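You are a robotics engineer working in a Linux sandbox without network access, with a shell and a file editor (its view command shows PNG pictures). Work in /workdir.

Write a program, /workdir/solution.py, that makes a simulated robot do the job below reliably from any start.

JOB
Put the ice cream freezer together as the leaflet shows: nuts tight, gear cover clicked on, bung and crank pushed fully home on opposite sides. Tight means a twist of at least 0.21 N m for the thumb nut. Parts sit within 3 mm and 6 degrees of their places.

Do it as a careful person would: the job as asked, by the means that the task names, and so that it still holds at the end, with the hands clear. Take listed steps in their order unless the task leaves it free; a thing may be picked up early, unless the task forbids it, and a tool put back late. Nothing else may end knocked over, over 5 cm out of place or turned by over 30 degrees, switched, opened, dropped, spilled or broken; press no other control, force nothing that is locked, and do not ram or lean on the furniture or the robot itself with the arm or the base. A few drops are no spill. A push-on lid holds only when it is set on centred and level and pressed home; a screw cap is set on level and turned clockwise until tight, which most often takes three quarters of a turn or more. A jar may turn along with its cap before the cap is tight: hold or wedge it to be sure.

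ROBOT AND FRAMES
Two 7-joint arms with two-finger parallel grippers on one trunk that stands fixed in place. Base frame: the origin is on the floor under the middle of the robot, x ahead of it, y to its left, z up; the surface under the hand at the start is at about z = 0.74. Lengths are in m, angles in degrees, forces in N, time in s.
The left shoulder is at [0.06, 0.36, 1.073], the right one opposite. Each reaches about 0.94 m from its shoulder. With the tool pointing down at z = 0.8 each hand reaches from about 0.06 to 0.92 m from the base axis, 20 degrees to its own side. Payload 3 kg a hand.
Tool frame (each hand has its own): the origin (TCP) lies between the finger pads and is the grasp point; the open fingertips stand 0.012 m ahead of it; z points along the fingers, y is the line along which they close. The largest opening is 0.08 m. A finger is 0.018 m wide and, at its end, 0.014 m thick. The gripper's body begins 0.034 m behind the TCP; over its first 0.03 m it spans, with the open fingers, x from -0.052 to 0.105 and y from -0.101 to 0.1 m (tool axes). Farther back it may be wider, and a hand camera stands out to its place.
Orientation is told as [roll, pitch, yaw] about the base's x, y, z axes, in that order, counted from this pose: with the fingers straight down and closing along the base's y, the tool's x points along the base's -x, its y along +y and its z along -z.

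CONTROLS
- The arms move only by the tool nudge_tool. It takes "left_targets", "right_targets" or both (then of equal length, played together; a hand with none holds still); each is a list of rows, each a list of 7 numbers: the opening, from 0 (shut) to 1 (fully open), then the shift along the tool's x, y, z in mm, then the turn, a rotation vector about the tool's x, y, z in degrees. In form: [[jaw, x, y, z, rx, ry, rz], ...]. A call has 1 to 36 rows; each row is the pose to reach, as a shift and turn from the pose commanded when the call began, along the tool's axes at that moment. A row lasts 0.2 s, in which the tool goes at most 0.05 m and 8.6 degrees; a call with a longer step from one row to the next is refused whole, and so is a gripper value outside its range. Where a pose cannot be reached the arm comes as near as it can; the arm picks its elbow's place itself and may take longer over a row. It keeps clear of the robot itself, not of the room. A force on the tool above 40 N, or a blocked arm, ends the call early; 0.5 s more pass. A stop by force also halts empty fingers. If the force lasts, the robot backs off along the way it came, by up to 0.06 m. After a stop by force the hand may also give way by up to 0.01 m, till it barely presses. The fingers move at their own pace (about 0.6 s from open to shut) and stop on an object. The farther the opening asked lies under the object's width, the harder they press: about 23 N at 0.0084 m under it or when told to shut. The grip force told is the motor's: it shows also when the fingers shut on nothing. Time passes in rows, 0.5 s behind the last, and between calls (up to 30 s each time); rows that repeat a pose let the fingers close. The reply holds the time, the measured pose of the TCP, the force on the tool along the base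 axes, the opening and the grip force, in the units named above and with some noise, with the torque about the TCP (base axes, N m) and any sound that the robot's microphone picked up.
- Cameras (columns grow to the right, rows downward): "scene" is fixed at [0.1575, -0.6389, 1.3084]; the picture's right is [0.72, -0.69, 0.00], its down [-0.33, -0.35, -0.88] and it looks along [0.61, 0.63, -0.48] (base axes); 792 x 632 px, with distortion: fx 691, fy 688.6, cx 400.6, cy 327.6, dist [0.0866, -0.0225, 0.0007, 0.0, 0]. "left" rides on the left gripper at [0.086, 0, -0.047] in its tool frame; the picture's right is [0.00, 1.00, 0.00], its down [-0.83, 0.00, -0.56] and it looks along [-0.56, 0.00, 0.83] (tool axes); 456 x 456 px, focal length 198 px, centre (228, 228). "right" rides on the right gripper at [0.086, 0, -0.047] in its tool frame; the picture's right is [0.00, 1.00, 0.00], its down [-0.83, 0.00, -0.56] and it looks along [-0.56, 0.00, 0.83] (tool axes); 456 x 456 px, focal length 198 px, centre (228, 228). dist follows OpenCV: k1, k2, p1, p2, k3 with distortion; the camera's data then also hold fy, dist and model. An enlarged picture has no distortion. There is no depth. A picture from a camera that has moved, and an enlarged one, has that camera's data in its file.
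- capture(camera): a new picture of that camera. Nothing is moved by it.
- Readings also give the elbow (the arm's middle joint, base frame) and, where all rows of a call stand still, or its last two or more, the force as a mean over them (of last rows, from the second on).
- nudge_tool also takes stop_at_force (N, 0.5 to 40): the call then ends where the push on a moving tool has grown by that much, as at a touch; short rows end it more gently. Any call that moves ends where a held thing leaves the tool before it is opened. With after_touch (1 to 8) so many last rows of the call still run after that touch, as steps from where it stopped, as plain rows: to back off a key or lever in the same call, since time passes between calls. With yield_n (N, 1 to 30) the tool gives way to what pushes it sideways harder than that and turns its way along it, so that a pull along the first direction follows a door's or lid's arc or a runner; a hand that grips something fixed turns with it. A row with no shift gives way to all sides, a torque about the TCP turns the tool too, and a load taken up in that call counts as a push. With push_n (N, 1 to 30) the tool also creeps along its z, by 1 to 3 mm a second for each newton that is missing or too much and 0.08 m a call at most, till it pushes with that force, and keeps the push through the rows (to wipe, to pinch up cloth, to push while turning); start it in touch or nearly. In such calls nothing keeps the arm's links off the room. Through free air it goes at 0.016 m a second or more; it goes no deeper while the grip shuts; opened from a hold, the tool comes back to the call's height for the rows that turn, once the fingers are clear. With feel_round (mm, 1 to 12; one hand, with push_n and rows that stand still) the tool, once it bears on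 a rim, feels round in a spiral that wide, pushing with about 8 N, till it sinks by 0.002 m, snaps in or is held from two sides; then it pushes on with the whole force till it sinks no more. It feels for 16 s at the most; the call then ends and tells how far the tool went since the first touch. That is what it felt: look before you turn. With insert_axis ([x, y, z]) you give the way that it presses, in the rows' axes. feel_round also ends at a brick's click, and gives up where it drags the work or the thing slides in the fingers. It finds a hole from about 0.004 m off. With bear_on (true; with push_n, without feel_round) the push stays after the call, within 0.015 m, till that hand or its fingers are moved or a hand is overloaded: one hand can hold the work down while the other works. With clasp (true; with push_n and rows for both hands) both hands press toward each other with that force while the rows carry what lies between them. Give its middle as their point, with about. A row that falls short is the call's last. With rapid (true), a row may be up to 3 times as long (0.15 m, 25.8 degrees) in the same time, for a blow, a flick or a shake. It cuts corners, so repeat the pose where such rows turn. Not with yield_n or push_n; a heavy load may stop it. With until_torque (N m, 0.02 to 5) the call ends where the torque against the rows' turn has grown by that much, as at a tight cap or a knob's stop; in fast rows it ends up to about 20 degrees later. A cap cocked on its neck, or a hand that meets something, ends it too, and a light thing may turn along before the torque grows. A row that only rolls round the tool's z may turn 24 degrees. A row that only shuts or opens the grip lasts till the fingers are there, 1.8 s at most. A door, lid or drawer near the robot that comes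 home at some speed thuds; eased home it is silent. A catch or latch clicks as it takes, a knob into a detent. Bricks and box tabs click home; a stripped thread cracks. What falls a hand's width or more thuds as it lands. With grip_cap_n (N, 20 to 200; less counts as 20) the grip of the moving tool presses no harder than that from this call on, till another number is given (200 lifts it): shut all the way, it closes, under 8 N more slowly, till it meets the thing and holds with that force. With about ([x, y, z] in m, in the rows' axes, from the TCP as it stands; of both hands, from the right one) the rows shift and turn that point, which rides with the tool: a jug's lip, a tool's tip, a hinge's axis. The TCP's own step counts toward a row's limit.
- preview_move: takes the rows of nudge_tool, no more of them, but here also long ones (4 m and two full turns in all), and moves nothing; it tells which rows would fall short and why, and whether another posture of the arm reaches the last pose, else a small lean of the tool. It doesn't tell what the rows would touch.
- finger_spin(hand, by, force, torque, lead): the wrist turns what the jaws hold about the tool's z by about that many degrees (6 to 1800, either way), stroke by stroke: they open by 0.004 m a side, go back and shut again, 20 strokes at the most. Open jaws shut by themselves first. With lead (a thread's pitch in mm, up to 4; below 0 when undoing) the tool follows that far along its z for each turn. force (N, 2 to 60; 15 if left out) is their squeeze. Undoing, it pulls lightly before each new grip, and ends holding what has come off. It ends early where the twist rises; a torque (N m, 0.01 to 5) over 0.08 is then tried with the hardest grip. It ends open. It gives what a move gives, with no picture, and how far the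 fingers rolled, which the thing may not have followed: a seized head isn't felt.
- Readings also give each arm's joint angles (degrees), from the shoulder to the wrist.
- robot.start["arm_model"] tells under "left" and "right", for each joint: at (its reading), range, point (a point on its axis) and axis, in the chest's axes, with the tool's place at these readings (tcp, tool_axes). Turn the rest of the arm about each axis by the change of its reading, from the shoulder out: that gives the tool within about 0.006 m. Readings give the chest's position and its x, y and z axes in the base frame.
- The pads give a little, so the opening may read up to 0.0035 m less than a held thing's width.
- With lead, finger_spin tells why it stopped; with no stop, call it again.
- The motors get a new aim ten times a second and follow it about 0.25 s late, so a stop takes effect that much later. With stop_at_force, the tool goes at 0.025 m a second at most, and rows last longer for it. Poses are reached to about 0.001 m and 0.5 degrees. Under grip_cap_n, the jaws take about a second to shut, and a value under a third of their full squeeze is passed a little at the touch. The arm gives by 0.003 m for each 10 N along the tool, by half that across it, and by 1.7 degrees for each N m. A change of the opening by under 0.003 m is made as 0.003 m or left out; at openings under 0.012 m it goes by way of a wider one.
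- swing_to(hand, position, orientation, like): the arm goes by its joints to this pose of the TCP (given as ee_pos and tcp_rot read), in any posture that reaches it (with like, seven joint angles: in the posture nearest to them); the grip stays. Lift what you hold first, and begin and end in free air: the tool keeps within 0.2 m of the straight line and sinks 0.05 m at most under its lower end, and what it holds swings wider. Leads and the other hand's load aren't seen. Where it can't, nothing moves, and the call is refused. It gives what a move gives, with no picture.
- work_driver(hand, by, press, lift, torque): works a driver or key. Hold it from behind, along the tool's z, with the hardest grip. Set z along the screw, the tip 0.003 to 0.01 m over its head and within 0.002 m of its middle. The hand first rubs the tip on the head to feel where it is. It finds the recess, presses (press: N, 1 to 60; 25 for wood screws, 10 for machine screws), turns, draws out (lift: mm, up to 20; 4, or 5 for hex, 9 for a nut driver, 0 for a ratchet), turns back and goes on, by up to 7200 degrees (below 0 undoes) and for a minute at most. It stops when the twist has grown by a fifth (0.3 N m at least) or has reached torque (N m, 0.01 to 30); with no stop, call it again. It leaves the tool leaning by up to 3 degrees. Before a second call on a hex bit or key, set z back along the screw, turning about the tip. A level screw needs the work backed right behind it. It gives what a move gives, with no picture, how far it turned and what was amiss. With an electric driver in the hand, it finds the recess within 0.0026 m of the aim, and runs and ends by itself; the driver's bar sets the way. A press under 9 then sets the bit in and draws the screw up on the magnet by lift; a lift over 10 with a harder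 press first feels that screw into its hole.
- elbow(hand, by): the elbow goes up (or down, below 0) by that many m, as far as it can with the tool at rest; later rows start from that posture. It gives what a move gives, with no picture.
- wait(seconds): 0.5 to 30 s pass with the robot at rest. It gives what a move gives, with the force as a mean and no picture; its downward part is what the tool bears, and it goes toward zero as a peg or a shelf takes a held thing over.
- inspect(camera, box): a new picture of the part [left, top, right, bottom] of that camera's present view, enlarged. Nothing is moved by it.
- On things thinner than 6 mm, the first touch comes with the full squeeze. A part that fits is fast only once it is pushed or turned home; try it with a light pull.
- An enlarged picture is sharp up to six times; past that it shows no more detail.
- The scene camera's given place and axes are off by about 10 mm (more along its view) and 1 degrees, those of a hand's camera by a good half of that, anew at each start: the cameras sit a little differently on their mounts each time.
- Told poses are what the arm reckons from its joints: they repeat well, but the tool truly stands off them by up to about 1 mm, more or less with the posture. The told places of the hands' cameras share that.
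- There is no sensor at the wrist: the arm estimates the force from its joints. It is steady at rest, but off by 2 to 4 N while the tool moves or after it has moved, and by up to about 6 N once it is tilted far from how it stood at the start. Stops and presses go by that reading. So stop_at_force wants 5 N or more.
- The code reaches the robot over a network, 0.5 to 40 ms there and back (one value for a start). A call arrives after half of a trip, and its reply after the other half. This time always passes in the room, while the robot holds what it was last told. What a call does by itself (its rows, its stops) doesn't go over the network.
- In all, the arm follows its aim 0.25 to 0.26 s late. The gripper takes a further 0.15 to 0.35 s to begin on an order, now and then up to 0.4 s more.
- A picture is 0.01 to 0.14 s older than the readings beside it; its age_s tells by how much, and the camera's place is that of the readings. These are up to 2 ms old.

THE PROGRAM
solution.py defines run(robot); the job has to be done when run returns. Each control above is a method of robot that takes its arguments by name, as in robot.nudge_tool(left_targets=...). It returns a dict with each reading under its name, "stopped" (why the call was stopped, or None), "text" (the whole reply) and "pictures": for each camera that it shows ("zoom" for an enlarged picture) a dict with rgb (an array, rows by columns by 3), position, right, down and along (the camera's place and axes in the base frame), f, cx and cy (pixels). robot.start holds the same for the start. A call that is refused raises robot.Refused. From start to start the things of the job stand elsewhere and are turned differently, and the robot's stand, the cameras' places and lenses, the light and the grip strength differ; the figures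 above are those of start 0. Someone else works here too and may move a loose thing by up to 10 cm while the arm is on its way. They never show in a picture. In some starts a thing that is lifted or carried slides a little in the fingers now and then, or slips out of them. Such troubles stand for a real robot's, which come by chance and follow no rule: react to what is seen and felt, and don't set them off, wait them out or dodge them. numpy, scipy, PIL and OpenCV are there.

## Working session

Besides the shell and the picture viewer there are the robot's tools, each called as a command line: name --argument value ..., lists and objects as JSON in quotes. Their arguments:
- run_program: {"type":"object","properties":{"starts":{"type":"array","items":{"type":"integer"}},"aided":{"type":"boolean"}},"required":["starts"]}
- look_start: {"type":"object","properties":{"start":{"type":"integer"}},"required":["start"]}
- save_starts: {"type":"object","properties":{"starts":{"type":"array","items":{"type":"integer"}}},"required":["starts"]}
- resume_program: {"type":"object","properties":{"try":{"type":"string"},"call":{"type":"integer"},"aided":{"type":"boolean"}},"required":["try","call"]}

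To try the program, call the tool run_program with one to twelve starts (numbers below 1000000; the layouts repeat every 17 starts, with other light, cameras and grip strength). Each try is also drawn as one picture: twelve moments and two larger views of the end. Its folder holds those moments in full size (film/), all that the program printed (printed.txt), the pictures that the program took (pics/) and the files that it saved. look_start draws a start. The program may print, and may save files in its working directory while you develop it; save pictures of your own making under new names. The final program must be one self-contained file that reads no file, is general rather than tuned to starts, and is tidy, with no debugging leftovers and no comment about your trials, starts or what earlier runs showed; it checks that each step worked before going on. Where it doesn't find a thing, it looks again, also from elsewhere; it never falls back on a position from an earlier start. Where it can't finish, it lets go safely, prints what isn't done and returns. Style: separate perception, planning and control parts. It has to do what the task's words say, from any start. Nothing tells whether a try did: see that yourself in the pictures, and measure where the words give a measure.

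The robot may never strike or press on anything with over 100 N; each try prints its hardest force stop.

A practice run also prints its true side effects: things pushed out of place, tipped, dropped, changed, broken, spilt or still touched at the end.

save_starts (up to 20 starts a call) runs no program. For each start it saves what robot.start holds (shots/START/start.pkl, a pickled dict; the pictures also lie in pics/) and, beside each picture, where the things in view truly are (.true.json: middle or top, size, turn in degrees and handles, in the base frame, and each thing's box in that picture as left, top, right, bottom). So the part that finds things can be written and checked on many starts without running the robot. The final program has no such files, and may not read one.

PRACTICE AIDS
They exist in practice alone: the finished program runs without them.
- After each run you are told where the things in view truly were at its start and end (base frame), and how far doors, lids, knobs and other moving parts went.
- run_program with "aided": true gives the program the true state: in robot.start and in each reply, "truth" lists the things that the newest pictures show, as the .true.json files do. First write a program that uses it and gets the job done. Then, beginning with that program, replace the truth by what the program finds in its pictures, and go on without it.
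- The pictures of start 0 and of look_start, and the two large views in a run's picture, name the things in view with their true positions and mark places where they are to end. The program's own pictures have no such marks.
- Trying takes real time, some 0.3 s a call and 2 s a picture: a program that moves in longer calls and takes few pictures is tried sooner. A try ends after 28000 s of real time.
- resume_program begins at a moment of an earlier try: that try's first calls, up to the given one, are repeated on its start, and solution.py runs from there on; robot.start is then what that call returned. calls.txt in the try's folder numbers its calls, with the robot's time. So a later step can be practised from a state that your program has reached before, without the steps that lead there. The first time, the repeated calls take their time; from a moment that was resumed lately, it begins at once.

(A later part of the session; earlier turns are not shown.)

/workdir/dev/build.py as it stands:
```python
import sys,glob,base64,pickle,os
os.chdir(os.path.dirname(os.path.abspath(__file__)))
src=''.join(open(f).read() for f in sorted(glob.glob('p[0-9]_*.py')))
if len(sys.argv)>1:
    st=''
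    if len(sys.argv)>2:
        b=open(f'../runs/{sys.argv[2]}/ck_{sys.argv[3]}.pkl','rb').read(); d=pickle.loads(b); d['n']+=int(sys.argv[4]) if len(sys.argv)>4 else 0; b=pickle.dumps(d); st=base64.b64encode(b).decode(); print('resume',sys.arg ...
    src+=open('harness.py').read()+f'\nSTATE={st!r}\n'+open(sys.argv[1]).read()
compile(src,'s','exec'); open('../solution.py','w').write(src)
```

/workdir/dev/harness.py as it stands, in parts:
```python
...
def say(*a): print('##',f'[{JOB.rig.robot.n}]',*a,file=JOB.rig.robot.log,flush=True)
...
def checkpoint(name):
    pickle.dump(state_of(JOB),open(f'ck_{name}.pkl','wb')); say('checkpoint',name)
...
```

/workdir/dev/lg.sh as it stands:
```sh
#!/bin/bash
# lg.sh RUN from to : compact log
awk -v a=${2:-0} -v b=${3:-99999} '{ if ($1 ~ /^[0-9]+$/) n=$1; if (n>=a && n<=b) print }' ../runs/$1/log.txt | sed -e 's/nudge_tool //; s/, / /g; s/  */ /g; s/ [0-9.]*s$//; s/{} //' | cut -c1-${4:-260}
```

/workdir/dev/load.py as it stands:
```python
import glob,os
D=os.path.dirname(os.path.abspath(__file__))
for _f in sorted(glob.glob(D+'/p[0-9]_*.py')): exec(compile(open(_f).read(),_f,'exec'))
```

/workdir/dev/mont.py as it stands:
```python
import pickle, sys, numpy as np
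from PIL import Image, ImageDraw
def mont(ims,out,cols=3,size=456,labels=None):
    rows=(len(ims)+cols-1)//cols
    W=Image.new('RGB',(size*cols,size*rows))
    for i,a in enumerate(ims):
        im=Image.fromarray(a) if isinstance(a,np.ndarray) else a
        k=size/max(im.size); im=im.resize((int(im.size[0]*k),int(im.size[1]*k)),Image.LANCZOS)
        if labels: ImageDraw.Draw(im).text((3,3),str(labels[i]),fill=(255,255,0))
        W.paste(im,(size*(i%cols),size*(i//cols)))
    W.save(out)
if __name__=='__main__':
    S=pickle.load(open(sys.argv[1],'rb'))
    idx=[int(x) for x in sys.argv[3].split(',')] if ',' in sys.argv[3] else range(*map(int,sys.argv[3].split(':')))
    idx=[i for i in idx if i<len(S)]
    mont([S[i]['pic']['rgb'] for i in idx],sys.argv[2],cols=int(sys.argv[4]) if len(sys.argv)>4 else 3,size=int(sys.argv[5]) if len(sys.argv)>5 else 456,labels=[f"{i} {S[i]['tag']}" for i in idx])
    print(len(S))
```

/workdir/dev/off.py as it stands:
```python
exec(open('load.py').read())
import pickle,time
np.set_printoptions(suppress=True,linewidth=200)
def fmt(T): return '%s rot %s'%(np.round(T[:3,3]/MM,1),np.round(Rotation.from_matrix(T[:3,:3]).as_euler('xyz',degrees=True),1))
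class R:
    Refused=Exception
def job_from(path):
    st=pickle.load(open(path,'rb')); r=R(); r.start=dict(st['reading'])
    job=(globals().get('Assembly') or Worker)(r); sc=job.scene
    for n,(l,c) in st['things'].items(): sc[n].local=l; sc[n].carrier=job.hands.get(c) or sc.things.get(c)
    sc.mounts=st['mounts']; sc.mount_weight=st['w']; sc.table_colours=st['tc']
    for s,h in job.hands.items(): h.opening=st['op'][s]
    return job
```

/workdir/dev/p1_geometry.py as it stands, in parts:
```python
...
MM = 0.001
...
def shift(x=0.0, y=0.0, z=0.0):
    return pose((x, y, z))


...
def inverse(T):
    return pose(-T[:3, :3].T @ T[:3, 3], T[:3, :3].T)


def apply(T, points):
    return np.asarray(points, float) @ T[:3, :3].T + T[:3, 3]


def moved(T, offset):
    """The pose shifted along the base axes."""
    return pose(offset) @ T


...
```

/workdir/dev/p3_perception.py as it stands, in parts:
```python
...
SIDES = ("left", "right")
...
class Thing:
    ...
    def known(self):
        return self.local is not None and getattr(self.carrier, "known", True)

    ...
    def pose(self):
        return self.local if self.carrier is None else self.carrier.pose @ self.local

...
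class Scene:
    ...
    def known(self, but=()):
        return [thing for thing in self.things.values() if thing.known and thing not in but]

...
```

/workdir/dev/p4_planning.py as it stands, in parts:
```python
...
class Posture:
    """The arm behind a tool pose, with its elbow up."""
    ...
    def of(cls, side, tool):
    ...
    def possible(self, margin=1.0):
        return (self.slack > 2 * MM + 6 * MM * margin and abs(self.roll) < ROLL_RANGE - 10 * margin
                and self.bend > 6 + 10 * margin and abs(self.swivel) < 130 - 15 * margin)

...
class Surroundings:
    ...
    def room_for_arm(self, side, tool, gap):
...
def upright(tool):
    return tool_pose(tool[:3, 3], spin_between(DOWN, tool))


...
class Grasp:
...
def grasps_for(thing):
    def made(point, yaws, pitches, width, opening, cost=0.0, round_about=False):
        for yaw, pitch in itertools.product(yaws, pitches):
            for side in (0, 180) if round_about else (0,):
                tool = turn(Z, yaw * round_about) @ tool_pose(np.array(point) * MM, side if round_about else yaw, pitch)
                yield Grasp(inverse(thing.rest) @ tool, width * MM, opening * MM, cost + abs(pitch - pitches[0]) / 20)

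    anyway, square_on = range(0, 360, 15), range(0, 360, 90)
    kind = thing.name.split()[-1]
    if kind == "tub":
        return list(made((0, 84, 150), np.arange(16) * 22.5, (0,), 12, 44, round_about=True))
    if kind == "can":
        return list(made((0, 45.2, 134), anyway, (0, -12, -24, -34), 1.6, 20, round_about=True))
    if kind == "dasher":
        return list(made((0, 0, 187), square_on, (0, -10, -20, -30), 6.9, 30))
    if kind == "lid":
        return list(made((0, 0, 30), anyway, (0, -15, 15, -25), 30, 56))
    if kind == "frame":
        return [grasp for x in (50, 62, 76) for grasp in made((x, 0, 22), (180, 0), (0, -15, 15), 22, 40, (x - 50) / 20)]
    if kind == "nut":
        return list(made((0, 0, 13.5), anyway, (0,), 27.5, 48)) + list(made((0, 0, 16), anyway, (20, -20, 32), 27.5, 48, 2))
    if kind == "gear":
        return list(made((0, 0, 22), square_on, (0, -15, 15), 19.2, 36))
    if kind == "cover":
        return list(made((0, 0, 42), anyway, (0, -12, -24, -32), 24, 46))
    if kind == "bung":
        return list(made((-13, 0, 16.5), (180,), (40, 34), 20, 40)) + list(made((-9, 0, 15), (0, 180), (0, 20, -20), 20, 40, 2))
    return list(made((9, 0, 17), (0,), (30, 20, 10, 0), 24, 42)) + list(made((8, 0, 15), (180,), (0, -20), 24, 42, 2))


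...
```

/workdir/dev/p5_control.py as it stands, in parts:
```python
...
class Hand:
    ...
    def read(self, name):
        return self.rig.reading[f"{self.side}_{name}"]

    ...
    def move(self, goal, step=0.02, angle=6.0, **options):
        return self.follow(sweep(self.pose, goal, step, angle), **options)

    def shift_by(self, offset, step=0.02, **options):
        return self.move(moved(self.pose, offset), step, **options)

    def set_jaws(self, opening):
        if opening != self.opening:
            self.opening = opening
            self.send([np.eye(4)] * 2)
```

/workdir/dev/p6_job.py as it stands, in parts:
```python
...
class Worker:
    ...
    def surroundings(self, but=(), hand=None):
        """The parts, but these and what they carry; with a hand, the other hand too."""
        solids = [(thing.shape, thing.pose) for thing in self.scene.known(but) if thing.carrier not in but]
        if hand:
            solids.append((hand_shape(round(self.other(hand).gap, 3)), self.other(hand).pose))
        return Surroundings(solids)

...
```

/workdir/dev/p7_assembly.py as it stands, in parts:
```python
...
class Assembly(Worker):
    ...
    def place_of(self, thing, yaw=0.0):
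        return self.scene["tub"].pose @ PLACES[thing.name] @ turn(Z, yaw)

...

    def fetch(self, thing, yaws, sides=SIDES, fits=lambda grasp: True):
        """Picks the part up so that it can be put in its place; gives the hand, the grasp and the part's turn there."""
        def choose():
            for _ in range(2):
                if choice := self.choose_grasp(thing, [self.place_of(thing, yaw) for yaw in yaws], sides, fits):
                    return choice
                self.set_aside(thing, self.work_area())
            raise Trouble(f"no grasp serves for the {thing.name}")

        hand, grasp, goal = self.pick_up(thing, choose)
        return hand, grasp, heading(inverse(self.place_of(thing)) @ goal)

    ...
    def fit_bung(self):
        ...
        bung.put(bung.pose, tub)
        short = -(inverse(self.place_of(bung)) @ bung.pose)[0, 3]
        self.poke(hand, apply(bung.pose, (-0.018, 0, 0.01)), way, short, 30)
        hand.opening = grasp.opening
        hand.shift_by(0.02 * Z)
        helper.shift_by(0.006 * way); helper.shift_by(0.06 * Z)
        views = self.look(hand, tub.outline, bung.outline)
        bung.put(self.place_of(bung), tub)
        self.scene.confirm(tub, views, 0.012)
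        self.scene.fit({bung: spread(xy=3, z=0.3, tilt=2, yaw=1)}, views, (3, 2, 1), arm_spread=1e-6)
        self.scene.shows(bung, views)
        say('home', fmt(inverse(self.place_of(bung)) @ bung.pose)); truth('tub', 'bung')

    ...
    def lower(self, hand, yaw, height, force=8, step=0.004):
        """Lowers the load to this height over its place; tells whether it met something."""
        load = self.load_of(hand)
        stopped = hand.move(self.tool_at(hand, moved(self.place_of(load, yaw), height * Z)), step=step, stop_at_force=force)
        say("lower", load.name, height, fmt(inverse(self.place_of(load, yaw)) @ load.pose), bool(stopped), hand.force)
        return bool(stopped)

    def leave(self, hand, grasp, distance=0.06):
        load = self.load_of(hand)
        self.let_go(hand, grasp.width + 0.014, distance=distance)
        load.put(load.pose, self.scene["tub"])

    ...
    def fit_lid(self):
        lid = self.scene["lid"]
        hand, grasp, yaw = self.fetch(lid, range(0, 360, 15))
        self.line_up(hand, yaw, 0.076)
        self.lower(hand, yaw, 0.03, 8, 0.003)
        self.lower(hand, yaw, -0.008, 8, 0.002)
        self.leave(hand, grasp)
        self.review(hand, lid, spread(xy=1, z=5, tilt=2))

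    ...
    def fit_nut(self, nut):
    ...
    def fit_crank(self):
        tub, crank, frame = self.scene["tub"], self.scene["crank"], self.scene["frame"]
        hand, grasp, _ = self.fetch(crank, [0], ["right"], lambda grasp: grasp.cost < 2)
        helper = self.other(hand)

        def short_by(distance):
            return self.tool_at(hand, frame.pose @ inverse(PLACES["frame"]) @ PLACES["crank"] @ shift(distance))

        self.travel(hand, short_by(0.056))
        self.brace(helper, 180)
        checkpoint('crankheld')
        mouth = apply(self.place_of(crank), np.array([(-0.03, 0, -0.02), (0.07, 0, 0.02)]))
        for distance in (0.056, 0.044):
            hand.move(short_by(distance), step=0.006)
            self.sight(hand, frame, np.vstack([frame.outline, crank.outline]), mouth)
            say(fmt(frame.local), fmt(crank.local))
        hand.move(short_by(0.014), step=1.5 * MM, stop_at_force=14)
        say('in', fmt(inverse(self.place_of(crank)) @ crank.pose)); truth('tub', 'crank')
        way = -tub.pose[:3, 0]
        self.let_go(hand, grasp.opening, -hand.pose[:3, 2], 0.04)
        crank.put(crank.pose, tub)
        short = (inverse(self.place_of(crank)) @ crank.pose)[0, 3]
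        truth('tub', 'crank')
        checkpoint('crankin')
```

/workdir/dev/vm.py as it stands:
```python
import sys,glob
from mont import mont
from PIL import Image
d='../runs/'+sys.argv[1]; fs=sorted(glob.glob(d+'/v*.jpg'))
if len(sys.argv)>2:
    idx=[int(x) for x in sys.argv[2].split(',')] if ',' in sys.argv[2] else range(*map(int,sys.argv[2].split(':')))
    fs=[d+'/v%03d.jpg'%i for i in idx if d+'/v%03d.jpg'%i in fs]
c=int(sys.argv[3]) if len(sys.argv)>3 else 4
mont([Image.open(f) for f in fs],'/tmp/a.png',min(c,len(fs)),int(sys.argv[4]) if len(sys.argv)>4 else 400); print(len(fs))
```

run_program --starts '[1,2]' --aided true

```text
start 1: the program ran to its end; ended at 278 s after 171 calls; force stops 0; side effects: none; picture: runs/021_start1/film.png
truly, at the start (base frame, m): wooden freezer tub middle [0.806, 0.104, 0.839], turned -84.0 degrees; cream can middle [0.8, 0.302, 0.81], turned -78.0 degrees; dasher middle [0.79, 0.429, 0.841], turned -96.0 degrees; can lid middle [0.666, 0.331, 0.754], turned -91.0 degrees; gear frame middle [0.747, -0.123, 0.755], turned -82.0 degrees; drive gear middle [0.587, 0.436, 0.751], turned -82.0 degrees; freezer crank middle [0.684, -0.297, 0.752], turned -68.0 degrees; wooden bung middle [0.592, 0.221, 0.75], turned -92.0 degrees; gear cover middle [0.838, -0.323, 0.761], turned -13.0 degrees; thumb nut middle [0.595, 0.16, 0.747], turned -4.0 degrees; thumb nut middle [0.584, 0.031, 0.747], turned -2.0 degrees
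truly, at the end (base frame, m): wooden freezer tub middle [0.668, 0.052, 0.84], turned -132.0 degrees; cream can middle [0.797, 0.303, 0.81], turned -81.0 degrees; dasher middle [0.79, 0.429, 0.841], turned -96.0 degrees; can lid middle [0.666, 0.331, 0.754], turned -91.0 degrees; gear frame middle [0.747, -0.123, 0.755], turned -82.0 degrees; drive gear middle [0.587, 0.436, 0.751], turned -82.0 degrees; freezer crank middle [0.684, -0.297, 0.752], turned -68.0 degrees; wooden bung middle [0.744, 0.135, 0.845], turned -132.0 degrees; gear cover middle [0.838, -0.323, 0.761], turned -13.0 degrees; thumb nut middle [0.55, 0.17, 0.747], turned -5.0 degrees; thumb nut middle [0.55, -0.1, 0.747], turned -2.0 degrees
171 Trouble('the can could not be picked up') ['fit_can:1712', 'fetch:1594', 'pick_up:1475']

start 2: the program ran to its end; ended at 76 s after 47 calls; force stops 0; side effects: none; picture: runs/021_start2/film.png
truly, at the start (base frame, m): wooden freezer tub middle [0.811, 0.087, 0.839], turned -97.0 degrees; cream can middle [0.772, 0.303, 0.81], turned -100.0 degrees; dasher middle [0.796, 0.458, 0.841], turned -129.0 degrees; can lid middle [0.61, 0.335, 0.754], turned -72.0 degrees; gear frame middle [0.759, -0.146, 0.755], turned -91.0 degrees; drive gear middle [0.659, 0.486, 0.751], turned -108.0 degrees; freezer crank middle [0.722, -0.274, 0.752], turned -95.0 degrees; wooden bung middle [0.637, 0.233, 0.75], turned -115.0 degrees; gear cover middle [0.852, -0.31, 0.761], turned -12.0 degrees; thumb nut middle [0.563, 0.184, 0.747], turned -26.0 degrees; thumb nut middle [0.643, 0.032, 0.747], turned 0.0 degrees
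truly, at the end (base frame, m): wooden freezer tub middle [0.712, 0.091, 0.84], turned -65.0 degrees; cream can middle [0.772, 0.303, 0.81], turned -100.0 degrees; dasher middle [0.796, 0.458, 0.841], turned -129.0 degrees; can lid middle [0.61, 0.335, 0.754], turned -72.0 degrees; gear frame middle [0.759, -0.146, 0.755], turned -91.0 degrees; drive gear middle [0.659, 0.486, 0.751], turned -108.0 degrees; freezer crank middle [0.722, -0.274, 0.752], turned -95.0 degrees; wooden bung middle [0.637, 0.233, 0.75], turned -115.0 degrees; gear cover middle [0.852, -0.31, 0.761], turned -12.0 degrees; thumb nut middle [0.563, 0.184, 0.747], turned -26.0 degrees; thumb nut middle [0.549, -0.101, 0.747], turned -9.0 degrees; dasher block middle [0.796, 0.458, 0.751], turned -129.0 degrees
47 Trouble('the bung cannot be set aside') ['fit_bung:1647', 'fetch:1594', 'pick_up:1468', 'choose:1591', 'set_aside:1507', 'pick_up:1468', 'choose:1505']
```

```bash
cd /workdir/dev; ./lg.sh 021_start1 70 135 200 | grep -E 'OTHER|^## |agree|stopped|^12' | head -50; cat > t4.py <<'E'
exec(open('off.py').read())
j=job_from('../runs/021_start2/ck_survey.pkl'); sc=j.scene
for t in sc.known(): print(t.name,fmt(t.pose))
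E
python3 t4.py
```

```text
# agree bung [0.93 0.95] held [ 0.9 0.8 21.1] rot [179.6 -38.8 1.1] v13
# agree tub [0.86 0.86] [711.3 93.4 740.8] rot [ -0.1 -0.1 -65. ] v14
## [79] checkpoint held
# agree tub [0.85 0.93] [711.5 93.6 740.3] rot [ 0.2 -0. -65. ] v15
# agree bung [0.97 0.98] held [ 0.2 0.4 21.3] rot [-179.3 -37.5 0.9] v17
## [82] [711.5 93.6 740.3] rot [ 0.2 -0. -65. ] [ 0.2 0.4 21.3] rot [-179.3 -37.5 0.9]
# agree tub [0.92 0.93] [710.7 92.9 740.6] rot [ -0. -0.1 -65.2] v19
# agree bung [0.96 0.95] held [ 0.7 0.6 21.4] rot [-179.3 -36.8 1.1] v21
## [85] [710.7 92.9 740.6] rot [ -0. -0.1 -65.2] [ 0.7 0.6 21.4] rot [-179.3 -36.8 1.1]
86 left 18 [0.0 21.1 0.4 16.3 -0.3 -0.5 -0.2] {'stop_at_force': 14} -> [0.6606 0.2068 0.8509] [1.2 36.7 116.3] F [-1.8 8.6 -3.7] M [0.05 0.23 -0.06] gap 0.02 ('OTHER' [0.7527 0.004 0.8964] [3.8 -5.0 -
## [86] in [-0.9 1.5 -1.2] rot [ 0.4 0.2 -0.1]
## [86] TRUTH wooden freezer tub [0.716 0.087 0.84] -66.0 0 [0.74 0.939]
## [86] TRUTH wooden bung [0.666 0.195 0.845] -64.0 3 [0.834 0.856]
87 left 2 [0.5 0.0 0.0 0.0 0.0 0.0 0.0] -> [0.6615 0.2023 0.8519] [1.7 37.3 116.6] F [0.0 0.1 -1.6] M [-0.12 0.0 0.07] gap 0.04 ('OTHER' [0.7527 0.0041 0.8964] [3.9 -4.6 -1.1])
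88 left 2 [0.5 -11.9 -0.2 -9.1 0.0 0.0 0.0] -> [0.6552 0.2165 0.8519] [1.7 37.3 116.6] F [-0.6 -1.9 -1.7] M [-0.05 -0.09 0.12] gap 0.04 ('OTHER' [0.7526 0.0042 0.8964] [4.0 -3.9 -1.3])
89 left 1 [0.5 -11.9 -0.2 -9.1 0.0 0.0 0.0] -> [0.6482 0.2289 0.8519] [1.7 37.3 116.5] F [1.3 -0.3 -1.1] M [-0.08 0.14 0.13] gap 0.04 ('OTHER' [0.7526 0.0042 0.8965] [3.4 -4.5 -1.1])
90 left 2 [0.0 0.0 0.0 0.0 0.0 0.0 0.0] -> [0.6483 0.2292 0.8517] [1.8 36.8 116.7] F [0.7 -0.5 -2.1] M [-0.1 0.11 0.12] gap 0.0 ('OTHER' [0.7525 0.0043 0.8965] [3.5 -4.3 -1.0])
91 left 1 [0.0 -1.6 -1.1 2.9 0.0 0.0 0.0] -> [0.6497 0.2298 0.8497] [1.8 36.8 116.7] F [0.1 -0.2 -0.2] M [-0.06 0.07 0.08] gap 0.0 ('OTHER' [0.7525 0.0043 0.8965] [3.7 -4.2 -1.4])
92 left 35 [0.0 33.9 1.2 27.0 0.0 0.0 0.0] {'stop_at_force': 30} -> [0.6637 0.2075 0.8466] [1.5 36.1 117.0] F [0.3 3.0 -0.4] M [-0.36 0.18 -0.13] gap 0.0 stopped in row 35 (left hand): the force on th
# agree tub [0.39 0.64] [699.9 86.3 740. ] rot [ -0. 0. -73.] v23
# agree bung [0.31 0. ] [666.2 192.6 835.4] rot [ -0.3 0.1 -64.7] v25
## [98] home [1. 1.3 0. ] rot [-0.2 0.2 0.5]
## [98] TRUTH wooden freezer tub [0.722 0.074 0.84] -66.0 0 [0.74 0.939]
## [98] TRUTH wooden bung [0.675 0.176 0.845] -66.0 1 [0.835 0.855]
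## [98] checkpoint bung
# agree tub [0.34 0.81] [715.6 89.1 740. ] rot [ -0. 0. -73.5] v27
# agree tub [0.86 0.81] [719.9 76.1 740. ] rot [ -0. -0. -65.5] v28
# agree tub [0.7 0.89] [720. 76.3 740. ] rot [ 0. -0. -65.5] v30
# agree tub [0.79 0.9 ] [670. 53.8 740. ] rot [ 0. -0. -132.7] v31
## [117] checkpoint turned
# agree can [0.97 0.96] [799.2 300.7 740. ] rot [ 0. -0. -0.] v32
120 left 2 [0.2 0.2 1.3 35.5 -0.1 -0.3 0.1] -> [0.7765 0.3402 0.9082] [0.0 -0.3 29.9] F [-0.6 0.1 -0.4] M [-0.14 0.0 0.01] gap 0.02
121 left 2 [0.2 0.3 -0.3 26.2 -0.0 0.3 -0.1] {'stop_at_force': 10} -> [0.7766 0.3401 0.8817] [0.0 0.2 29.9] F [-0.6 0.2 0.5] M [-0.1 0.0 0.06] gap 0.02
122 left 1 [0.2 0.1 -0.2 7.7 0.0 -0.2 -0.1] {'stop_at_force': 10} -> [0.7764 0.3399 0.8743] [0.0 -0.3 29.9] F [-0.1 -0.2 0.4] M [-0.02 0.01 0.11] gap 0.02
123 left 2 [0.0 0.0 0.0 0.0 0.0 0.0 0.0] -> [0.7763 0.3398 0.8742] [-0.2 -0.3 29.9] F [0.3 -1.0 -0.2] M [-0.07 0.04 0.14] gap 0.0041
124 left 2 [0.2 0.0 0.0 0.0 0.0 0.0 0.0] -> [0.7763 0.3398 0.8742] [-0.2 -0.3 29.9] F [0.5 -0.5 -0.5] M [0.01 0.09 0.12] gap 0.02
125 left 2 [0.2 -0.1 -0.1 -15.0 0.0 0.0 0.0] -> [0.7761 0.3397 0.8891] [-0.2 -0.2 30.0] F [-0.7 -0.3 -0.9] M [-0.03 0.07 0.14] gap 0.02
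126 left 3 [0.2 -0.2 -0.2 -45.0 0.0 0.0 0.0] -> [0.7765 0.3394 0.9347] [-0.2 -0.3 29.9] F [1.0 -0.7 -0.6] M [0.11 0.18 0.05] gap 0.02
127 left 13 [0.2 119.7 23.3 -186.0 0.1 0.4 99.9] -> [0.6611 0.2997 1.1197] [0.0 0.1 -69.7] F [-0.1 1.4 -2.3] M [-0.12 -0.02 0.04] gap 0.02
129 left 15 [0.2 -168.2 -63.4 -0.6 10.1 6.3 -114.4] -> [0.6594 0.1198 1.1205] [0.1 10.1 45.1] F [0.1 -0.2 -1.3] M [-0.02 0.14 0.13] gap 0.02
# agree can [0.7 0.9] [798.3 301.4 740. ] rot [-0. 0. 0.] v33
# agree can [0.97 0.96] [798.3 300.9 740. ] rot [-0. 0. 0.] v35
tub [810.4  89.4 740. ] rot [ -0.   -0.  -96.9]
frame [ 759.6 -112.3  740. ] rot [ -0.    0.  -91.4]
cover [ 851.5 -310.9  740. ] rot [-0.  0.  0.]
crank [ 687.8 -243.8  752. ] rot [ 90.    0.  -94.4]
block [796.4 458.3 740. ] rot [ 0.  -0.  51.2]
dasher [795.8 458.1 744. ] rot [-0.  -0.  51.4]
can [772.2 303.4 740. ] rot [-0.  0.  0.]
lid [609.3 335.3 740. ] rot [-0. -0. -0.]
gear [658.2 486.2 740. ] rot [ 0.   0.  -8.7]
bung [636.9 233.3 740. ] rot [   0.     0.  -113.7]
first nut [642.3  31.9 740. ] rot [0. 0. 0.]
second nut [562.9 184.2 740. ] rot [ 0. -0.  0.]
```

```bash
cd /workdir/dev; sed -i 's/(0, -12, -24, -34), 1.6, 20, round_about/(0, -12, -24, -34), 4, 20, round_about/' p4_planning.py; sed -i 's/self.scene.confirm(tub, views, 0.012)/self.scene.confirm(tub, views, 0.028, 8)/' p7_assembly.py
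cat > x.py <<'E'
def experiment(j):
    sc=j.scene; tub=sc['tub']
    for n,f in [('can',j.fit_can),('dasher',j.fit_dasher),('lid',j.fit_lid),('frame',j.fit_frame),('nut1',lambda:j.fit_nut(sc['first nut'])),('nut2',lambda:j.fit_nut(sc['second nut'])),('gear',j.fit_gear),('cover',j.fit_cover),('crank',j.fit_crank)]:
        f(); checkpoint(n)
E
python3 build.py x.py 021_start1 turned
```

```text
resume 021_start1 call 117
```

resume_program --try "021_start1" --call 117 --aided true

```text
start 1: the program ran to its end; ended at 293 s after 70 calls; force stops 0; side effects: none; picture: runs/022_start1/film.png
truly, at the start (base frame, m): wooden freezer tub middle [0.806, 0.104, 0.839], turned -84.0 degrees; cream can middle [0.8, 0.302, 0.81], turned -78.0 degrees; dasher middle [0.79, 0.429, 0.841], turned -96.0 degrees; can lid middle [0.666, 0.331, 0.754], turned -91.0 degrees; gear frame middle [0.747, -0.123, 0.755], turned -82.0 degrees; drive gear middle [0.587, 0.436, 0.751], turned -82.0 degrees; freezer crank middle [0.684, -0.297, 0.752], turned -68.0 degrees; wooden bung middle [0.592, 0.221, 0.75], turned -92.0 degrees; gear cover middle [0.838, -0.323, 0.761], turned -13.0 degrees; thumb nut middle [0.595, 0.16, 0.747], turned -4.0 degrees; thumb nut middle [0.584, 0.031, 0.747], turned -2.0 degrees
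truly, at the end (base frame, m): wooden freezer tub middle [0.668, 0.052, 0.839], turned -132.0 degrees; cream can middle [0.671, 0.055, 0.824], turned -91.0 degrees; dasher middle [0.671, 0.055, 0.855], turned -132.0 degrees; can lid middle [0.655, 0.321, 0.754], turned -99.0 degrees; gear frame middle [0.747, -0.123, 0.755], turned -82.0 degrees; drive gear middle [0.587, 0.436, 0.751], turned -82.0 degrees; freezer crank middle [0.684, -0.297, 0.752], turned -68.0 degrees; gear cover middle [0.838, -0.323, 0.761], turned -13.0 degrees; thumb nut middle [0.55, 0.17, 0.747], turned -5.0 degrees; thumb nut middle [0.55, -0.1, 0.747], turned -2.0 degrees; dasher block middle [0.79, 0.429, 0.751], turned -96.0 degrees
187 Trouble('no grasp serves for the lid') ['fit_lid:1730', 'fetch:1594', 'pick_up:1468', 'choose:1592']
```

```bash
cd /workdir/dev; ./lg.sh 022_start1 117 187 200 | grep -E '^## .*(review|checkp|TRUTH)|stopped' | head -30; cat > t4.py <<'E'
exec(open('off.py').read())
j=job_from('../runs/022_start1/ck_dasher.pkl'); sc=j.scene
lid=sc['lid']; around=j.surroundings([lid])
for g in grasps_for(lid)[:4]:
  for yaw in range(0,360,45):
    T=j.place_of(lid,yaw)@g.tool; p=Posture.of('left',T)
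    print(fmt(T),p.possible(),round(p.bend),round(around.room_for_arm('left',T,.042)/MM,1))
E
python3 t4.py | cut -c22-
```

```text
## [137] review can True [-0.8 0.3 14.1] rot [ 0.2 0. 119.9] tub [670.2 53.5 740.3] rot [ 0.1 -0.1 -132.3]
## [137] TRUTH wooden freezer tub [0.668 0.052 0.839] -132.0 0 [0.74 0.939]
## [137] TRUTH cream can [0.671 0.054 0.824] -91.0 0 [0.754 0.894]
## [137] TRUTH can lid [0.666 0.331 0.754] -91.0 0 [0.74 0.768]
## [137] checkpoint can
152 left 16 [0.0 -0.1 0.0 30.5 0.1 -0.1 -0.1] {'stop_at_force': 8} -> [0.6688 0.0534 0.9409] [-0.1 0.3 -132.4] F [0.4 -0.5 0.4] M [-0.12 0.02 0.02] gap 0.007 stopped in row 16 (left hand): the force o
## [157] review dasher True [-0.4 -0.3 17.2] rot [ -0. -0.2 -179.9] tub [670.5 53. 740.5] rot [ 0.1 -0.2 -132.6]
## [157] TRUTH wooden freezer tub [0.668 0.052 0.839] -132.0 0 [0.74 0.939]
## [157] TRUTH dasher [0.671 0.055 0.855] -132.0 0 [0.758 0.952]
## [157] TRUTH dasher block [0.79 0.429 0.751] -96.0 0 [0.74 0.762]
## [157] checkpoint dasher
ot [179.9   0.2  47.4] True 52 0.0
ot [-179.9    0.2   92.4] True 52 0.0
ot [-179.8    0.1  137.4] True 52 0.0
ot [-179.8   -0.1 -177.6] True 52 0.0
ot [-179.9   -0.2 -132.6] True 52 0.0
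ot [179.9  -0.2 -87.6] False 52 0.0
ot [179.8  -0.1 -42.6] True 52 0.0
ot [179.8   0.1   2.4] True 52 0.0
ot [179.9  15.2  47.4] True 61 0.0
ot [-179.9   15.2   92.4] True 43 0.0
ot [-179.8   15.1  137.4] True 30 0.0
ot [-179.8   14.9 -177.6] True 33 0.0
ot [-179.9   14.8 -132.6] True 48 0.0
ot [179.9  14.8 -87.6] False 65 0.0
ot [179.8  14.9 -42.7] True 76 0.0
ot [179.8  15.1   2.3] True 74 0.0
ot [179.9 -14.8  47.4] True 48 0.0
ot [-179.9  -14.8   92.4] True 65 0.0
ot [-179.8  -14.9  137.3] True 76 0.0
ot [-179.8  -15.1 -177.7] True 74 0.0
ot [-179.9  -15.2 -132.6] True 61 0.0
ot [179.9 -15.2 -87.6] True 43 0.0
ot [179.8 -15.1 -42.6] False 30 0.0
ot [179.8 -14.9   2.4] True 33 0.0
ot [179.9  25.2  47.4] True 68 1.5
ot [-179.9   25.2   92.4] True 41 1.0
ot [-179.8   25.1  137.5] True 16 0.0
ot [-179.8   24.9 -177.5] True 22 0.9
ot [-179.9   24.8 -132.6] True 49 0.0
ot [179.9  24.8 -87.6] False 75 1.1
ot [179.8  24.9 -42.7] True 93 0.0
ot [179.8  25.1   2.3] True 89 1.3
```

```bash
cd /workdir/dev; python3 - <<'E'
s=open('p4_planning.py').read()
s=s.replace("made((0, 0, 30), anyway, (0, -15, 15, -25), 30, 56)","made((0, 0, 31), anyway, (0, -15, 15, -25), 30, 50)")
open('p4_planning.py','w').write(s)
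s=open('p7_assembly.py').read()
s=s.replace("def fetch(self, thing, yaws, sides=SIDES, fits=lambda grasp: True):","def fetch(self, thing, yaws, sides=SIDES, fits=lambda grasp: True, short=np.eye(4)):").replace("[self.place_of(thing, yaw) for yaw in yaws]","[self.place_of(thing, yaw) @ short for yaw in yaws]")
s=s.replace('''self.fetch(lid, range(0, 360, 15))''','''self.fetch(lid, range(0, 360, 15), short=shift(z=6 * MM))''')
s=s.replace('''        self.lower(hand, yaw, -0.008, 8, 0.002)
        self.leave(hand, grasp)
''','''        self.lower(hand, yaw, 0.004, 8, 0.002)
        self.leave(hand, grasp, 0.02)
        hand.set_jaws(0.016)
        top = pose(apply(self.place_of(lid), (0, 0, 0.04)), upright(hand.pose)[:3, :3])
        hand.move(moved(top, 0.008 * Z), step=0.005)
        hand.move(moved(top, -0.015 * Z), step=0.001, stop_at_force=25)
        say('pressed', fmt(inverse(top) @ hand.pose))
        hand.opening = 0.04
        hand.shift_by(0.05 * Z)
''')
s=s.replace('''self.fetch(crank, [0], ["right"], lambda grasp: grasp.cost < 2)''','''self.fetch(crank, [0], ["right"], lambda grasp: grasp.cost < 2, shift(0.016))''')
open('p7_assembly.py','w').write(s)
E
sed -i "s/('can',j.fit_can),('dasher',j.fit_dasher),//" x.py
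python3 build.py x.py 022_start1 dasher
```

```text
resume 022_start1 call 157
```

resume_program --try "022_start1" --call 157 --aided true

```text
start 1: the program ran to its end; ended at 639 s after 85 calls; force stops 0; side effects: ic nut0 is still touched; picture: runs/023_start1/film.png
truly, at the start (base frame, m): wooden freezer tub middle [0.806, 0.104, 0.839], turned -84.0 degrees; cream can middle [0.8, 0.302, 0.81], turned -78.0 degrees; dasher middle [0.79, 0.429, 0.841], turned -96.0 degrees; can lid middle [0.666, 0.331, 0.754], turned -91.0 degrees; gear frame middle [0.747, -0.123, 0.755], turned -82.0 degrees; drive gear middle [0.587, 0.436, 0.751], turned -82.0 degrees; freezer crank middle [0.684, -0.297, 0.752], turned -68.0 degrees; wooden bung middle [0.592, 0.221, 0.75], turned -92.0 degrees; gear cover middle [0.838, -0.323, 0.761], turned -13.0 degrees; thumb nut middle [0.595, 0.16, 0.747], turned -4.0 degrees; thumb nut middle [0.584, 0.031, 0.747], turned -2.0 degrees
truly, at the end (base frame, m): wooden freezer tub middle [0.67, 0.047, 0.839], turned -134.0 degrees; dasher middle [0.672, 0.05, 0.855], turned -134.0 degrees; can lid middle [0.673, 0.049, 0.9], turned -98.0 degrees; gear frame middle [0.648, 0.024, 0.933], turned -134.0 degrees; drive gear middle [0.587, 0.436, 0.751], turned -82.0 degrees; freezer crank middle [0.684, -0.297, 0.752], turned -68.0 degrees; wooden bung middle [0.749, 0.127, 0.845], turned -134.0 degrees; gear cover middle [0.838, -0.323, 0.761], turned -13.0 degrees; thumb nut middle [0.549, 0.17, 0.783], turned -5.0 degrees; thumb nut middle [0.747, -0.024, 0.935], turned 32.0 degrees; dasher block middle [0.79, 0.429, 0.751], turned -96.0 degrees
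242 Trouble('no clear way for the left hand') ['<lambda>:1894', 'fit_nut:1759', 'line_up:1683', 'travel:1356']
```

```bash
cd /workdir/dev; ./lg.sh 023_start1 172 242 420 | grep -E '^## \[|stopped|finger_spin|agree (frame|first)|^(177|178|198|199|200|22[0-9]) ' | sed 's/the force on the tool changed.*//' | head -70; python3 vm.py 023_start1 9:45 8 200
```

```text
## [172] lower lid 0.004 [-0.3 -0.2 3.6] rot [-0.2 -0.1 -0.1] False [ 0.5 -0.1 -1.8]
177 left 2 [0.2 1.9 0.4 6.8 0.1 -0.1 0.0] -> [0.6704 0.0541 0.9349] [0.1 0.1 -117.8] F [0.7 -0.3 0.0] M [0.03 0.02 0.09] gap 0.0163
178 left 24 [0.2 -0.3 0.3 23.2 0.1 -0.1 0.0] {'stop_at_force': 25} -> [0.6707 0.0535 0.9261] [0.1 0.1 -117.8] F [0.9 0.0 3.6] M [0.06 0.26 -0.04] gap 0.0163 stopped in row 24 (left hand): 
## [178] pressed [-0.2 0.3 0.6] rot [-0.1 0.1 -0. ]
## [181] review lid True [ 0. 0.1 145.9] rot [ -0.2 0.1 134.9] tub [670.5 53.3 740.3] rot [ 0.1 -0.1 -132.4]
## [181] TRUTH wooden freezer tub [0.668 0.052 0.839] -132.0 0 [0.74 0.939]
## [181] TRUTH can lid [0.67 0.054 0.9] -96.0 0 [0.886 0.914]
## [181] checkpoint lid
# agree frame [0.88 0.9 ] [742. -89.9 740. ] rot [ -0. -0. -82.4] v9
# agree frame [0.87 0.92] held [-50. 0.1 21.6] rot [-179.8 0.3 -0.1] v10
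## [191] grasp right [50. 0. 22.] rot [180. 0. -0.] [-50. 0.1 21.6] rot [-179.8 0.3 -0.1]
# agree frame [0.94 0.97] held [-49.6 -0.4 21. ] rot [-179.8 0.3 -0.1] v13
# agree frame [0.9 0.96] held [-49.5 -0.1 21. ] rot [-179.9 0.4 -0.1] v17
199 right 1 [0.0 -1.1 -0.0 -0.3 -0.1 0.2 0.0] -> [0.6362 0.0174 0.9641] [0.1 -0.1 47.5] F [-2.1 0.5 -2.6] M [-0.08 -0.23 -0.01] gap 0.0215
200 right 15 [0.0 0.8 -0.1 29.8 -0.1 -0.1 0.0] {'stop_at_force': 8} -> [0.6355 0.016 0.9399] [0.1 -0.3 47.5] F [0.5 0.4 -2.5] M [-0.09 -0.04 0.11] gap 0.0215 stopped in row 15 (right hand): 
## [200] lower frame -0.004 [0.7 0.3 1.7] rot [0.1 0.1 0. ] True [ 0.5 0.4 -2.5]
# agree frame [0.91 0.95] [669.4 52.7 918.1] rot [ 0. -0.3 -132.4] v19
## [205] review frame True [ 0.3 0.1 177.8] rot [ 0.2 -0.1 0.1] tub [668.9 53. 740.4] rot [ -0.1 -0.2 -132.6]
## [205] TRUTH wooden freezer tub [0.668 0.052 0.839] -132.0 0 [0.74 0.939]
## [205] TRUTH gear frame [0.647 0.028 0.933] -132.0 0 [0.918 0.949]
## [205] checkpoint frame
# agree first nut [0.96 0.92] [ 549.6 -100.5 740. ] rot [-0. -0. -0.] v21
# agree first nut [0.96 0.95] held [-1. -0. 12.7] rot [-180. 0.2 -90. ] v22
# agree first nut [0.98 0.97] held [-1.4 0.2 12.5] rot [179.9 0.2 -90.1] v25
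# agree first nut [0.98 0.96] held [-1.2 0.3 12.7] rot [-179.9 0.1 -90.1] v29
222 right 1 [0.0 -0.7 -0.6 -0.6 -0.0 0.4 0.2] -> [0.7488 -0.0162 0.961] [0.3 0.6 137.2] F [-0.1 0.0 -0.6] M [-0.03 -0.1 -0.01] gap 0.0274
## [222] checkpoint overf
223 right 23 [0.0 -0.1 0.7 22.5 0.1 -0.4 -0.2] {'stop_at_force': 7} -> [0.7481 -0.0166 0.9469] [0.3 0.6 137.2] F [-0.3 0.2 0.2] M [0.01 -0.07 0.14] gap 0.0274 stopped in row 20 (right hand): 
## [223] lower first nut -0.002 [0. 0.3 6.3] rot [-0.4 0.1 -0.2] True [-0.3 0.2 0.2]
## [223] TRUTH wooden freezer tub [0.669 0.052 0.839] -132.0 0 [0.74 0.939]
## [223] TRUTH thumb nut0 [0.55 0.17 0.747] -5.0 0 [0.74 0.755]
## [223] TRUTH thumb nut1 [0.747 -0.016 0.941] 45.0 0 [0.934 0.949]
224 finger_spin right 0 {'hand': 'right' 'by': 1080 'force': 20 'torque': 0.3 'lead': 1.25} -> [0.7476 -0.0161 0.9438] [-1.0 -0.1 -43.1] F [-0.7 0.6 -1.9] M [-0.06 -0.06 -0.01] gap 0.0425 fingers rolled: 1080.0 | strokes: 7
## [224] 0.0032472283195935647 ['stopped' 'text' 'clock' 'chest position' 'chest axes' 'fingers rolled' 'strokes' 'truth' 'pictures'] None
225 finger_spin right 0 {'hand': 'right' 'by': 1080 'force': 20 'torque': 0.3 'lead': 1.25} -> [0.7471 -0.0159 0.9405] [-0.9 -0.4 -84.1] F [-1.6 -1.2 -1.4] M [0.21 -0.2 0.08] gap 0.0425 fingers rolled: 940.0 | strokes: 6
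## [225] -4.73080320407826e-05 ['stopped' 'text' 'clock' 'chest position' 'chest axes' 'fingers rolled' 'strokes' 'truth' 'pictures'] None
226 finger_spin right 0 {'hand': 'right' 'by': 1080 'force': 20 'torque': 0.3 'lead': 1.25} -> [0.7468 -0.0209 0.9405] [-0.2 -0.2 -83.8] F [-0.5 0.3 -0.9] M [0.1 -0.11 -0.06] gap 0.0437 fingers rolled: 900.0 | strokes: 6
## [226] -6.425038639712444e-05 ['stopped' 'text' 'clock' 'chest position' 'chest axes' 'fingers rolled' 'strokes' 'truth' 'pictures'] None
227 finger_spin right 0 {'hand': 'right' 'by': 1080 'force': 20 'torque': 0.3 'lead': 1.25} -> [0.7467 -0.0252 0.9399] [-0.1 0.1 -81.4] F [-0.3 0.0 -0.4] M [0.09 -0.09 -0.13] gap 0.0418 fingers rolled: 900.0 | strokes: 6
## [227] -0.0006824422015273557 ['stopped' 'text' 'clock' 'chest position' 'chest axes' 'fingers rolled' 'strokes' 'truth' 'pictures'] None
228 right 2 [0.5 0.0 0.0 0.0 0.0 0.0 0.0] -> [0.7467 -0.0251 0.9399] [-0.1 0.1 -81.4] F [-0.3 0.0 -0.4] M [0.09 -0.08 -0.14] gap 0.0418
229 right 2 [0.5 0.0 -0.0 -15.0 0.0 0.0 0.0] -> [0.7466 -0.025 0.9542] [-0.1 0.1 -81.4] F [-0.2 -0.7 0.0] M [0.13 -0.1 -0.03] gap 0.0418
# agree first nut [0.43 0.97] [747. -32.9 918.5] rot [ -10.7 -0.8 -171.7] v31
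## [232] review first nut True [ 7.1 111.7 178.3] rot [-10.9 -0.5 -37.6] tub [671.1 49.3 740.2] rot [ -0. -0.3 -134.1]
## [232] TRUTH wooden freezer tub [0.67 0.047 0.839] -134.0 0 [0.74 0.939]
## [232] TRUTH thumb nut0 [0.55 0.17 0.747] -5.0 0 [0.74 0.755]
## [232] TRUTH thumb nut1 [0.747 -0.024 0.935] 32.0 0 [0.928 0.943]
## [232] checkpoint nut1
## [242] Traceback (most recent call last):
## [242] real s 635
26
```

View /tmp/a.png

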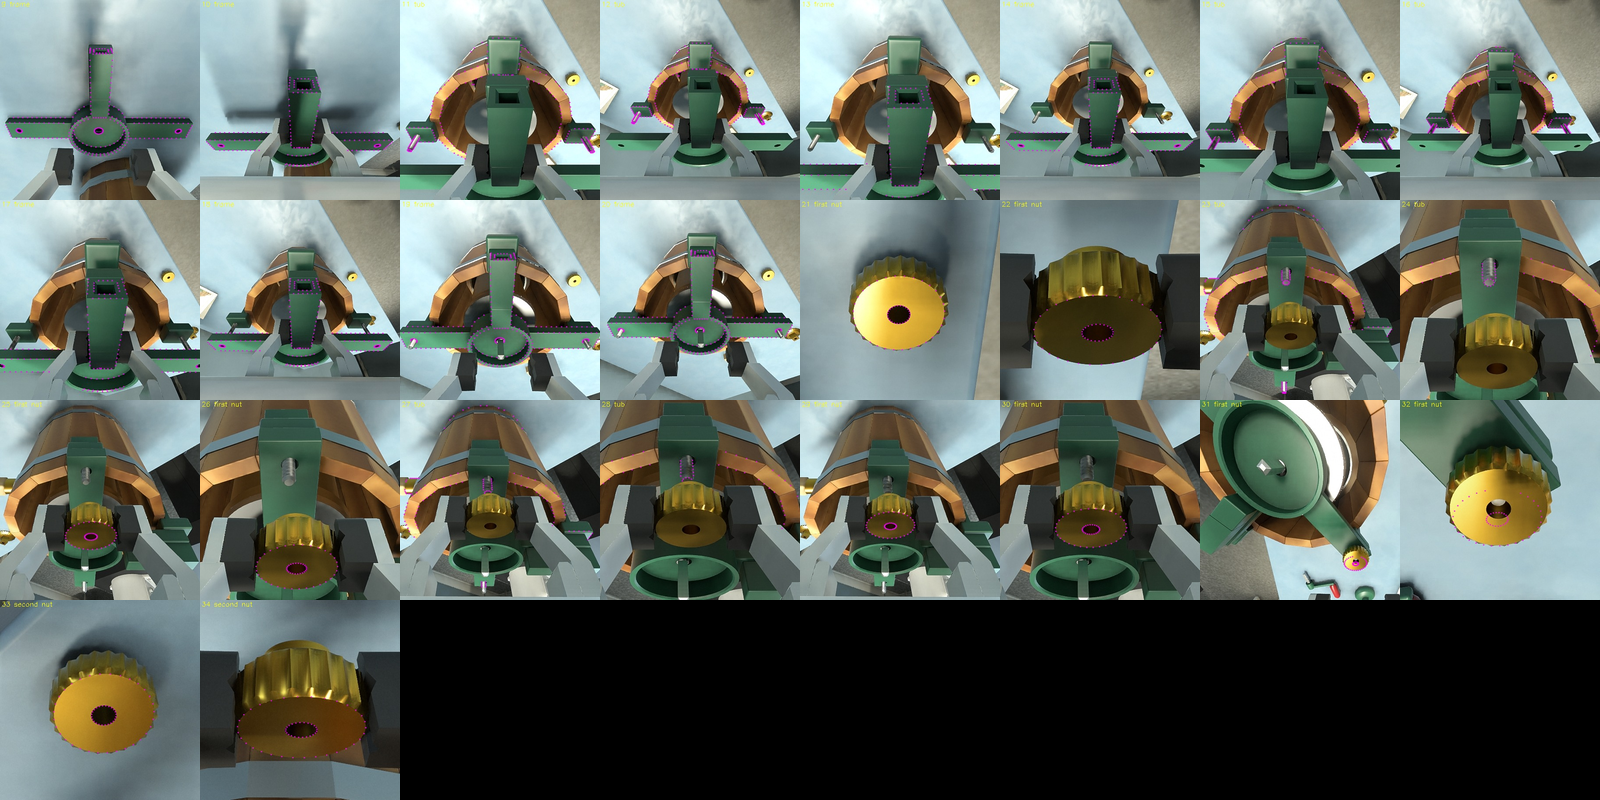

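```bash
cd /workdir/dev; grep finger_spin ../runs/023_start1/log.txt | sed 's/.*gap//'; sed -n '222,229p' ../runs/023_start1/calls.txt; ./lg.sh 023_start1 233 242 200 | head -30
```

```text
 0.0425  fingers rolled: 1080.0 | strokes: 7  107.7s
 0.0425  fingers rolled: 940.0 | strokes: 6  105.0s
 0.0437  fingers rolled: 900.0 | strokes: 6  139.5s
 0.0418  fingers rolled: 900.0 | strokes: 6  147.6s
222 343.5 s nudge_tool
223 348.0 s nudge_tool
224 412.4 s finger_spin
225 475.2 s finger_spin
226 547.5 s finger_spin
227 619.1 s finger_spin
228 620.0 s nudge_tool
229 621.0 s nudge_tool
233 right 21 [0.5 -420.5 -394.4 -120.4 4.7 3.3 -106.3] -> [0.4185 -0.4992 1.121] [-0.2 5.1 24.9] F [-1.3 -0.1 -0.1] M [0.06 -0.1 -0.01] gap 0.0418
234 left 16 [0.6 -281.8 -243.4 274.1 -0.8 -4.9 19.9] -> [0.5495 0.1699 0.8234] [0.2 0.0 -45.0] F [0.1 0.6 2.1] M [-0.02 0.07 0.04] gap 0.0485
# agree second nut [0.96 0.93] [549.7 169.5 740. ] rot [ 0. 0. -0.] v33
236 left 2 [0.6 -0.4 -0.3 34.9 0.2 0.0 0.0] -> [0.5491 0.17 0.788] [-0.3 0.0 -45.0] F [0.9 -1.4 1.1] M [0.12 0.07 0.04] gap 0.0485
237 left 2 [0.6 -0.8 0.2 26.5 -0.3 0.0 -0.0] {'stop_at_force': 10} -> [0.5499 0.169 0.7621] [0.2 0.0 -45.0] F [-1.2 -0.1 2.0] M [0.08 -0.12 0.01] gap 0.0485
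238 left 1 [0.6 0.5 0.2 8.6 0.2 0.0 0.0] {'stop_at_force': 10} -> [0.5491 0.1693 0.753] [0.1 0.0 -45.0] F [-0.6 -0.1 0.8] M [0.08 -0.09 0.0] gap 0.0485
239 left 2 [0.0 0.0 0.0 0.0 0.0 0.0 0.0] -> [0.549 0.1694 0.7531] [-0.3 0.1 -45.0] F [-0.4 -0.2 0.2] M [-0.01 -0.06 0.07] gap 0.027
240 left 3 [0.0 0.0 -0.1 -10.0 0.0 0.0 0.0] -> [0.5493 0.1691 0.7637] [-0.3 0.1 -45.0] F [-1.2 0.8 -2.0] M [-0.05 -0.16 -0.08] gap 0.027
241 left 3 [0.0 0.0 -0.1 -25.0 0.0 0.0 0.0] -> [0.549 0.1693 0.7881] [-0.3 0.1 -45.0] F [0.6 -0.3 -1.0] M [0.08 -0.02 -0.01] gap 0.027
# agree second nut [0.96 0.95] held [-0.7 -0.2 12.9] rot [-179.8 0.4 135.1] v34
## [242] Traceback (most recent call last):
 File "solution.py" line 1886 in run
 try: experiment(JOB)
 ~~~~~~~~~~^^^^^
 File "solution.py" line 1895 in experiment
 f(); checkpoint(n)
 ~^^
 File "solution.py" line 1894 in <lambda>
 for n,f in [('lid',j.fit_lid),('frame',j.fit_frame),('nut1',lambda:j.fit_nut(sc['first nut'])),('nut2',lambda:j.fit_nut(sc['second nut'])),('gear',j.fit_gear),('cover',j.fit_cover),('crank',j.fit_cra
 ~~~~~~~~~^^^^^^^^^^^^^^^^^^
 File "solution.py" line 1759 in fit_nut
 self.line_up(hand yaw height None tub.outline stud)
 ~~~~~~~~~~~~^^^^^^^^^^^^^^^^^^^^^^^^^^^^^^^^^^^^^^^^^^^^
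 File "solution.py" line 1683 in line_up
 self.travel(hand self.tool_at(hand moved(self.place_of(load yaw) height * Z)))
 ~~~~~~~~~~~^^^^^^^^^^^^^^^^^^^^^^^^^^^^^^^^^^^^^^^^^^^^^^^^^^^^^^^^^^^^^^^^^^^^^^^
 File "solution.py" line 1356 in travel
 raise Trouble(f"no clear way for the {hand.side} hand")
<run_path>.Trouble: no clear way for the left hand
```

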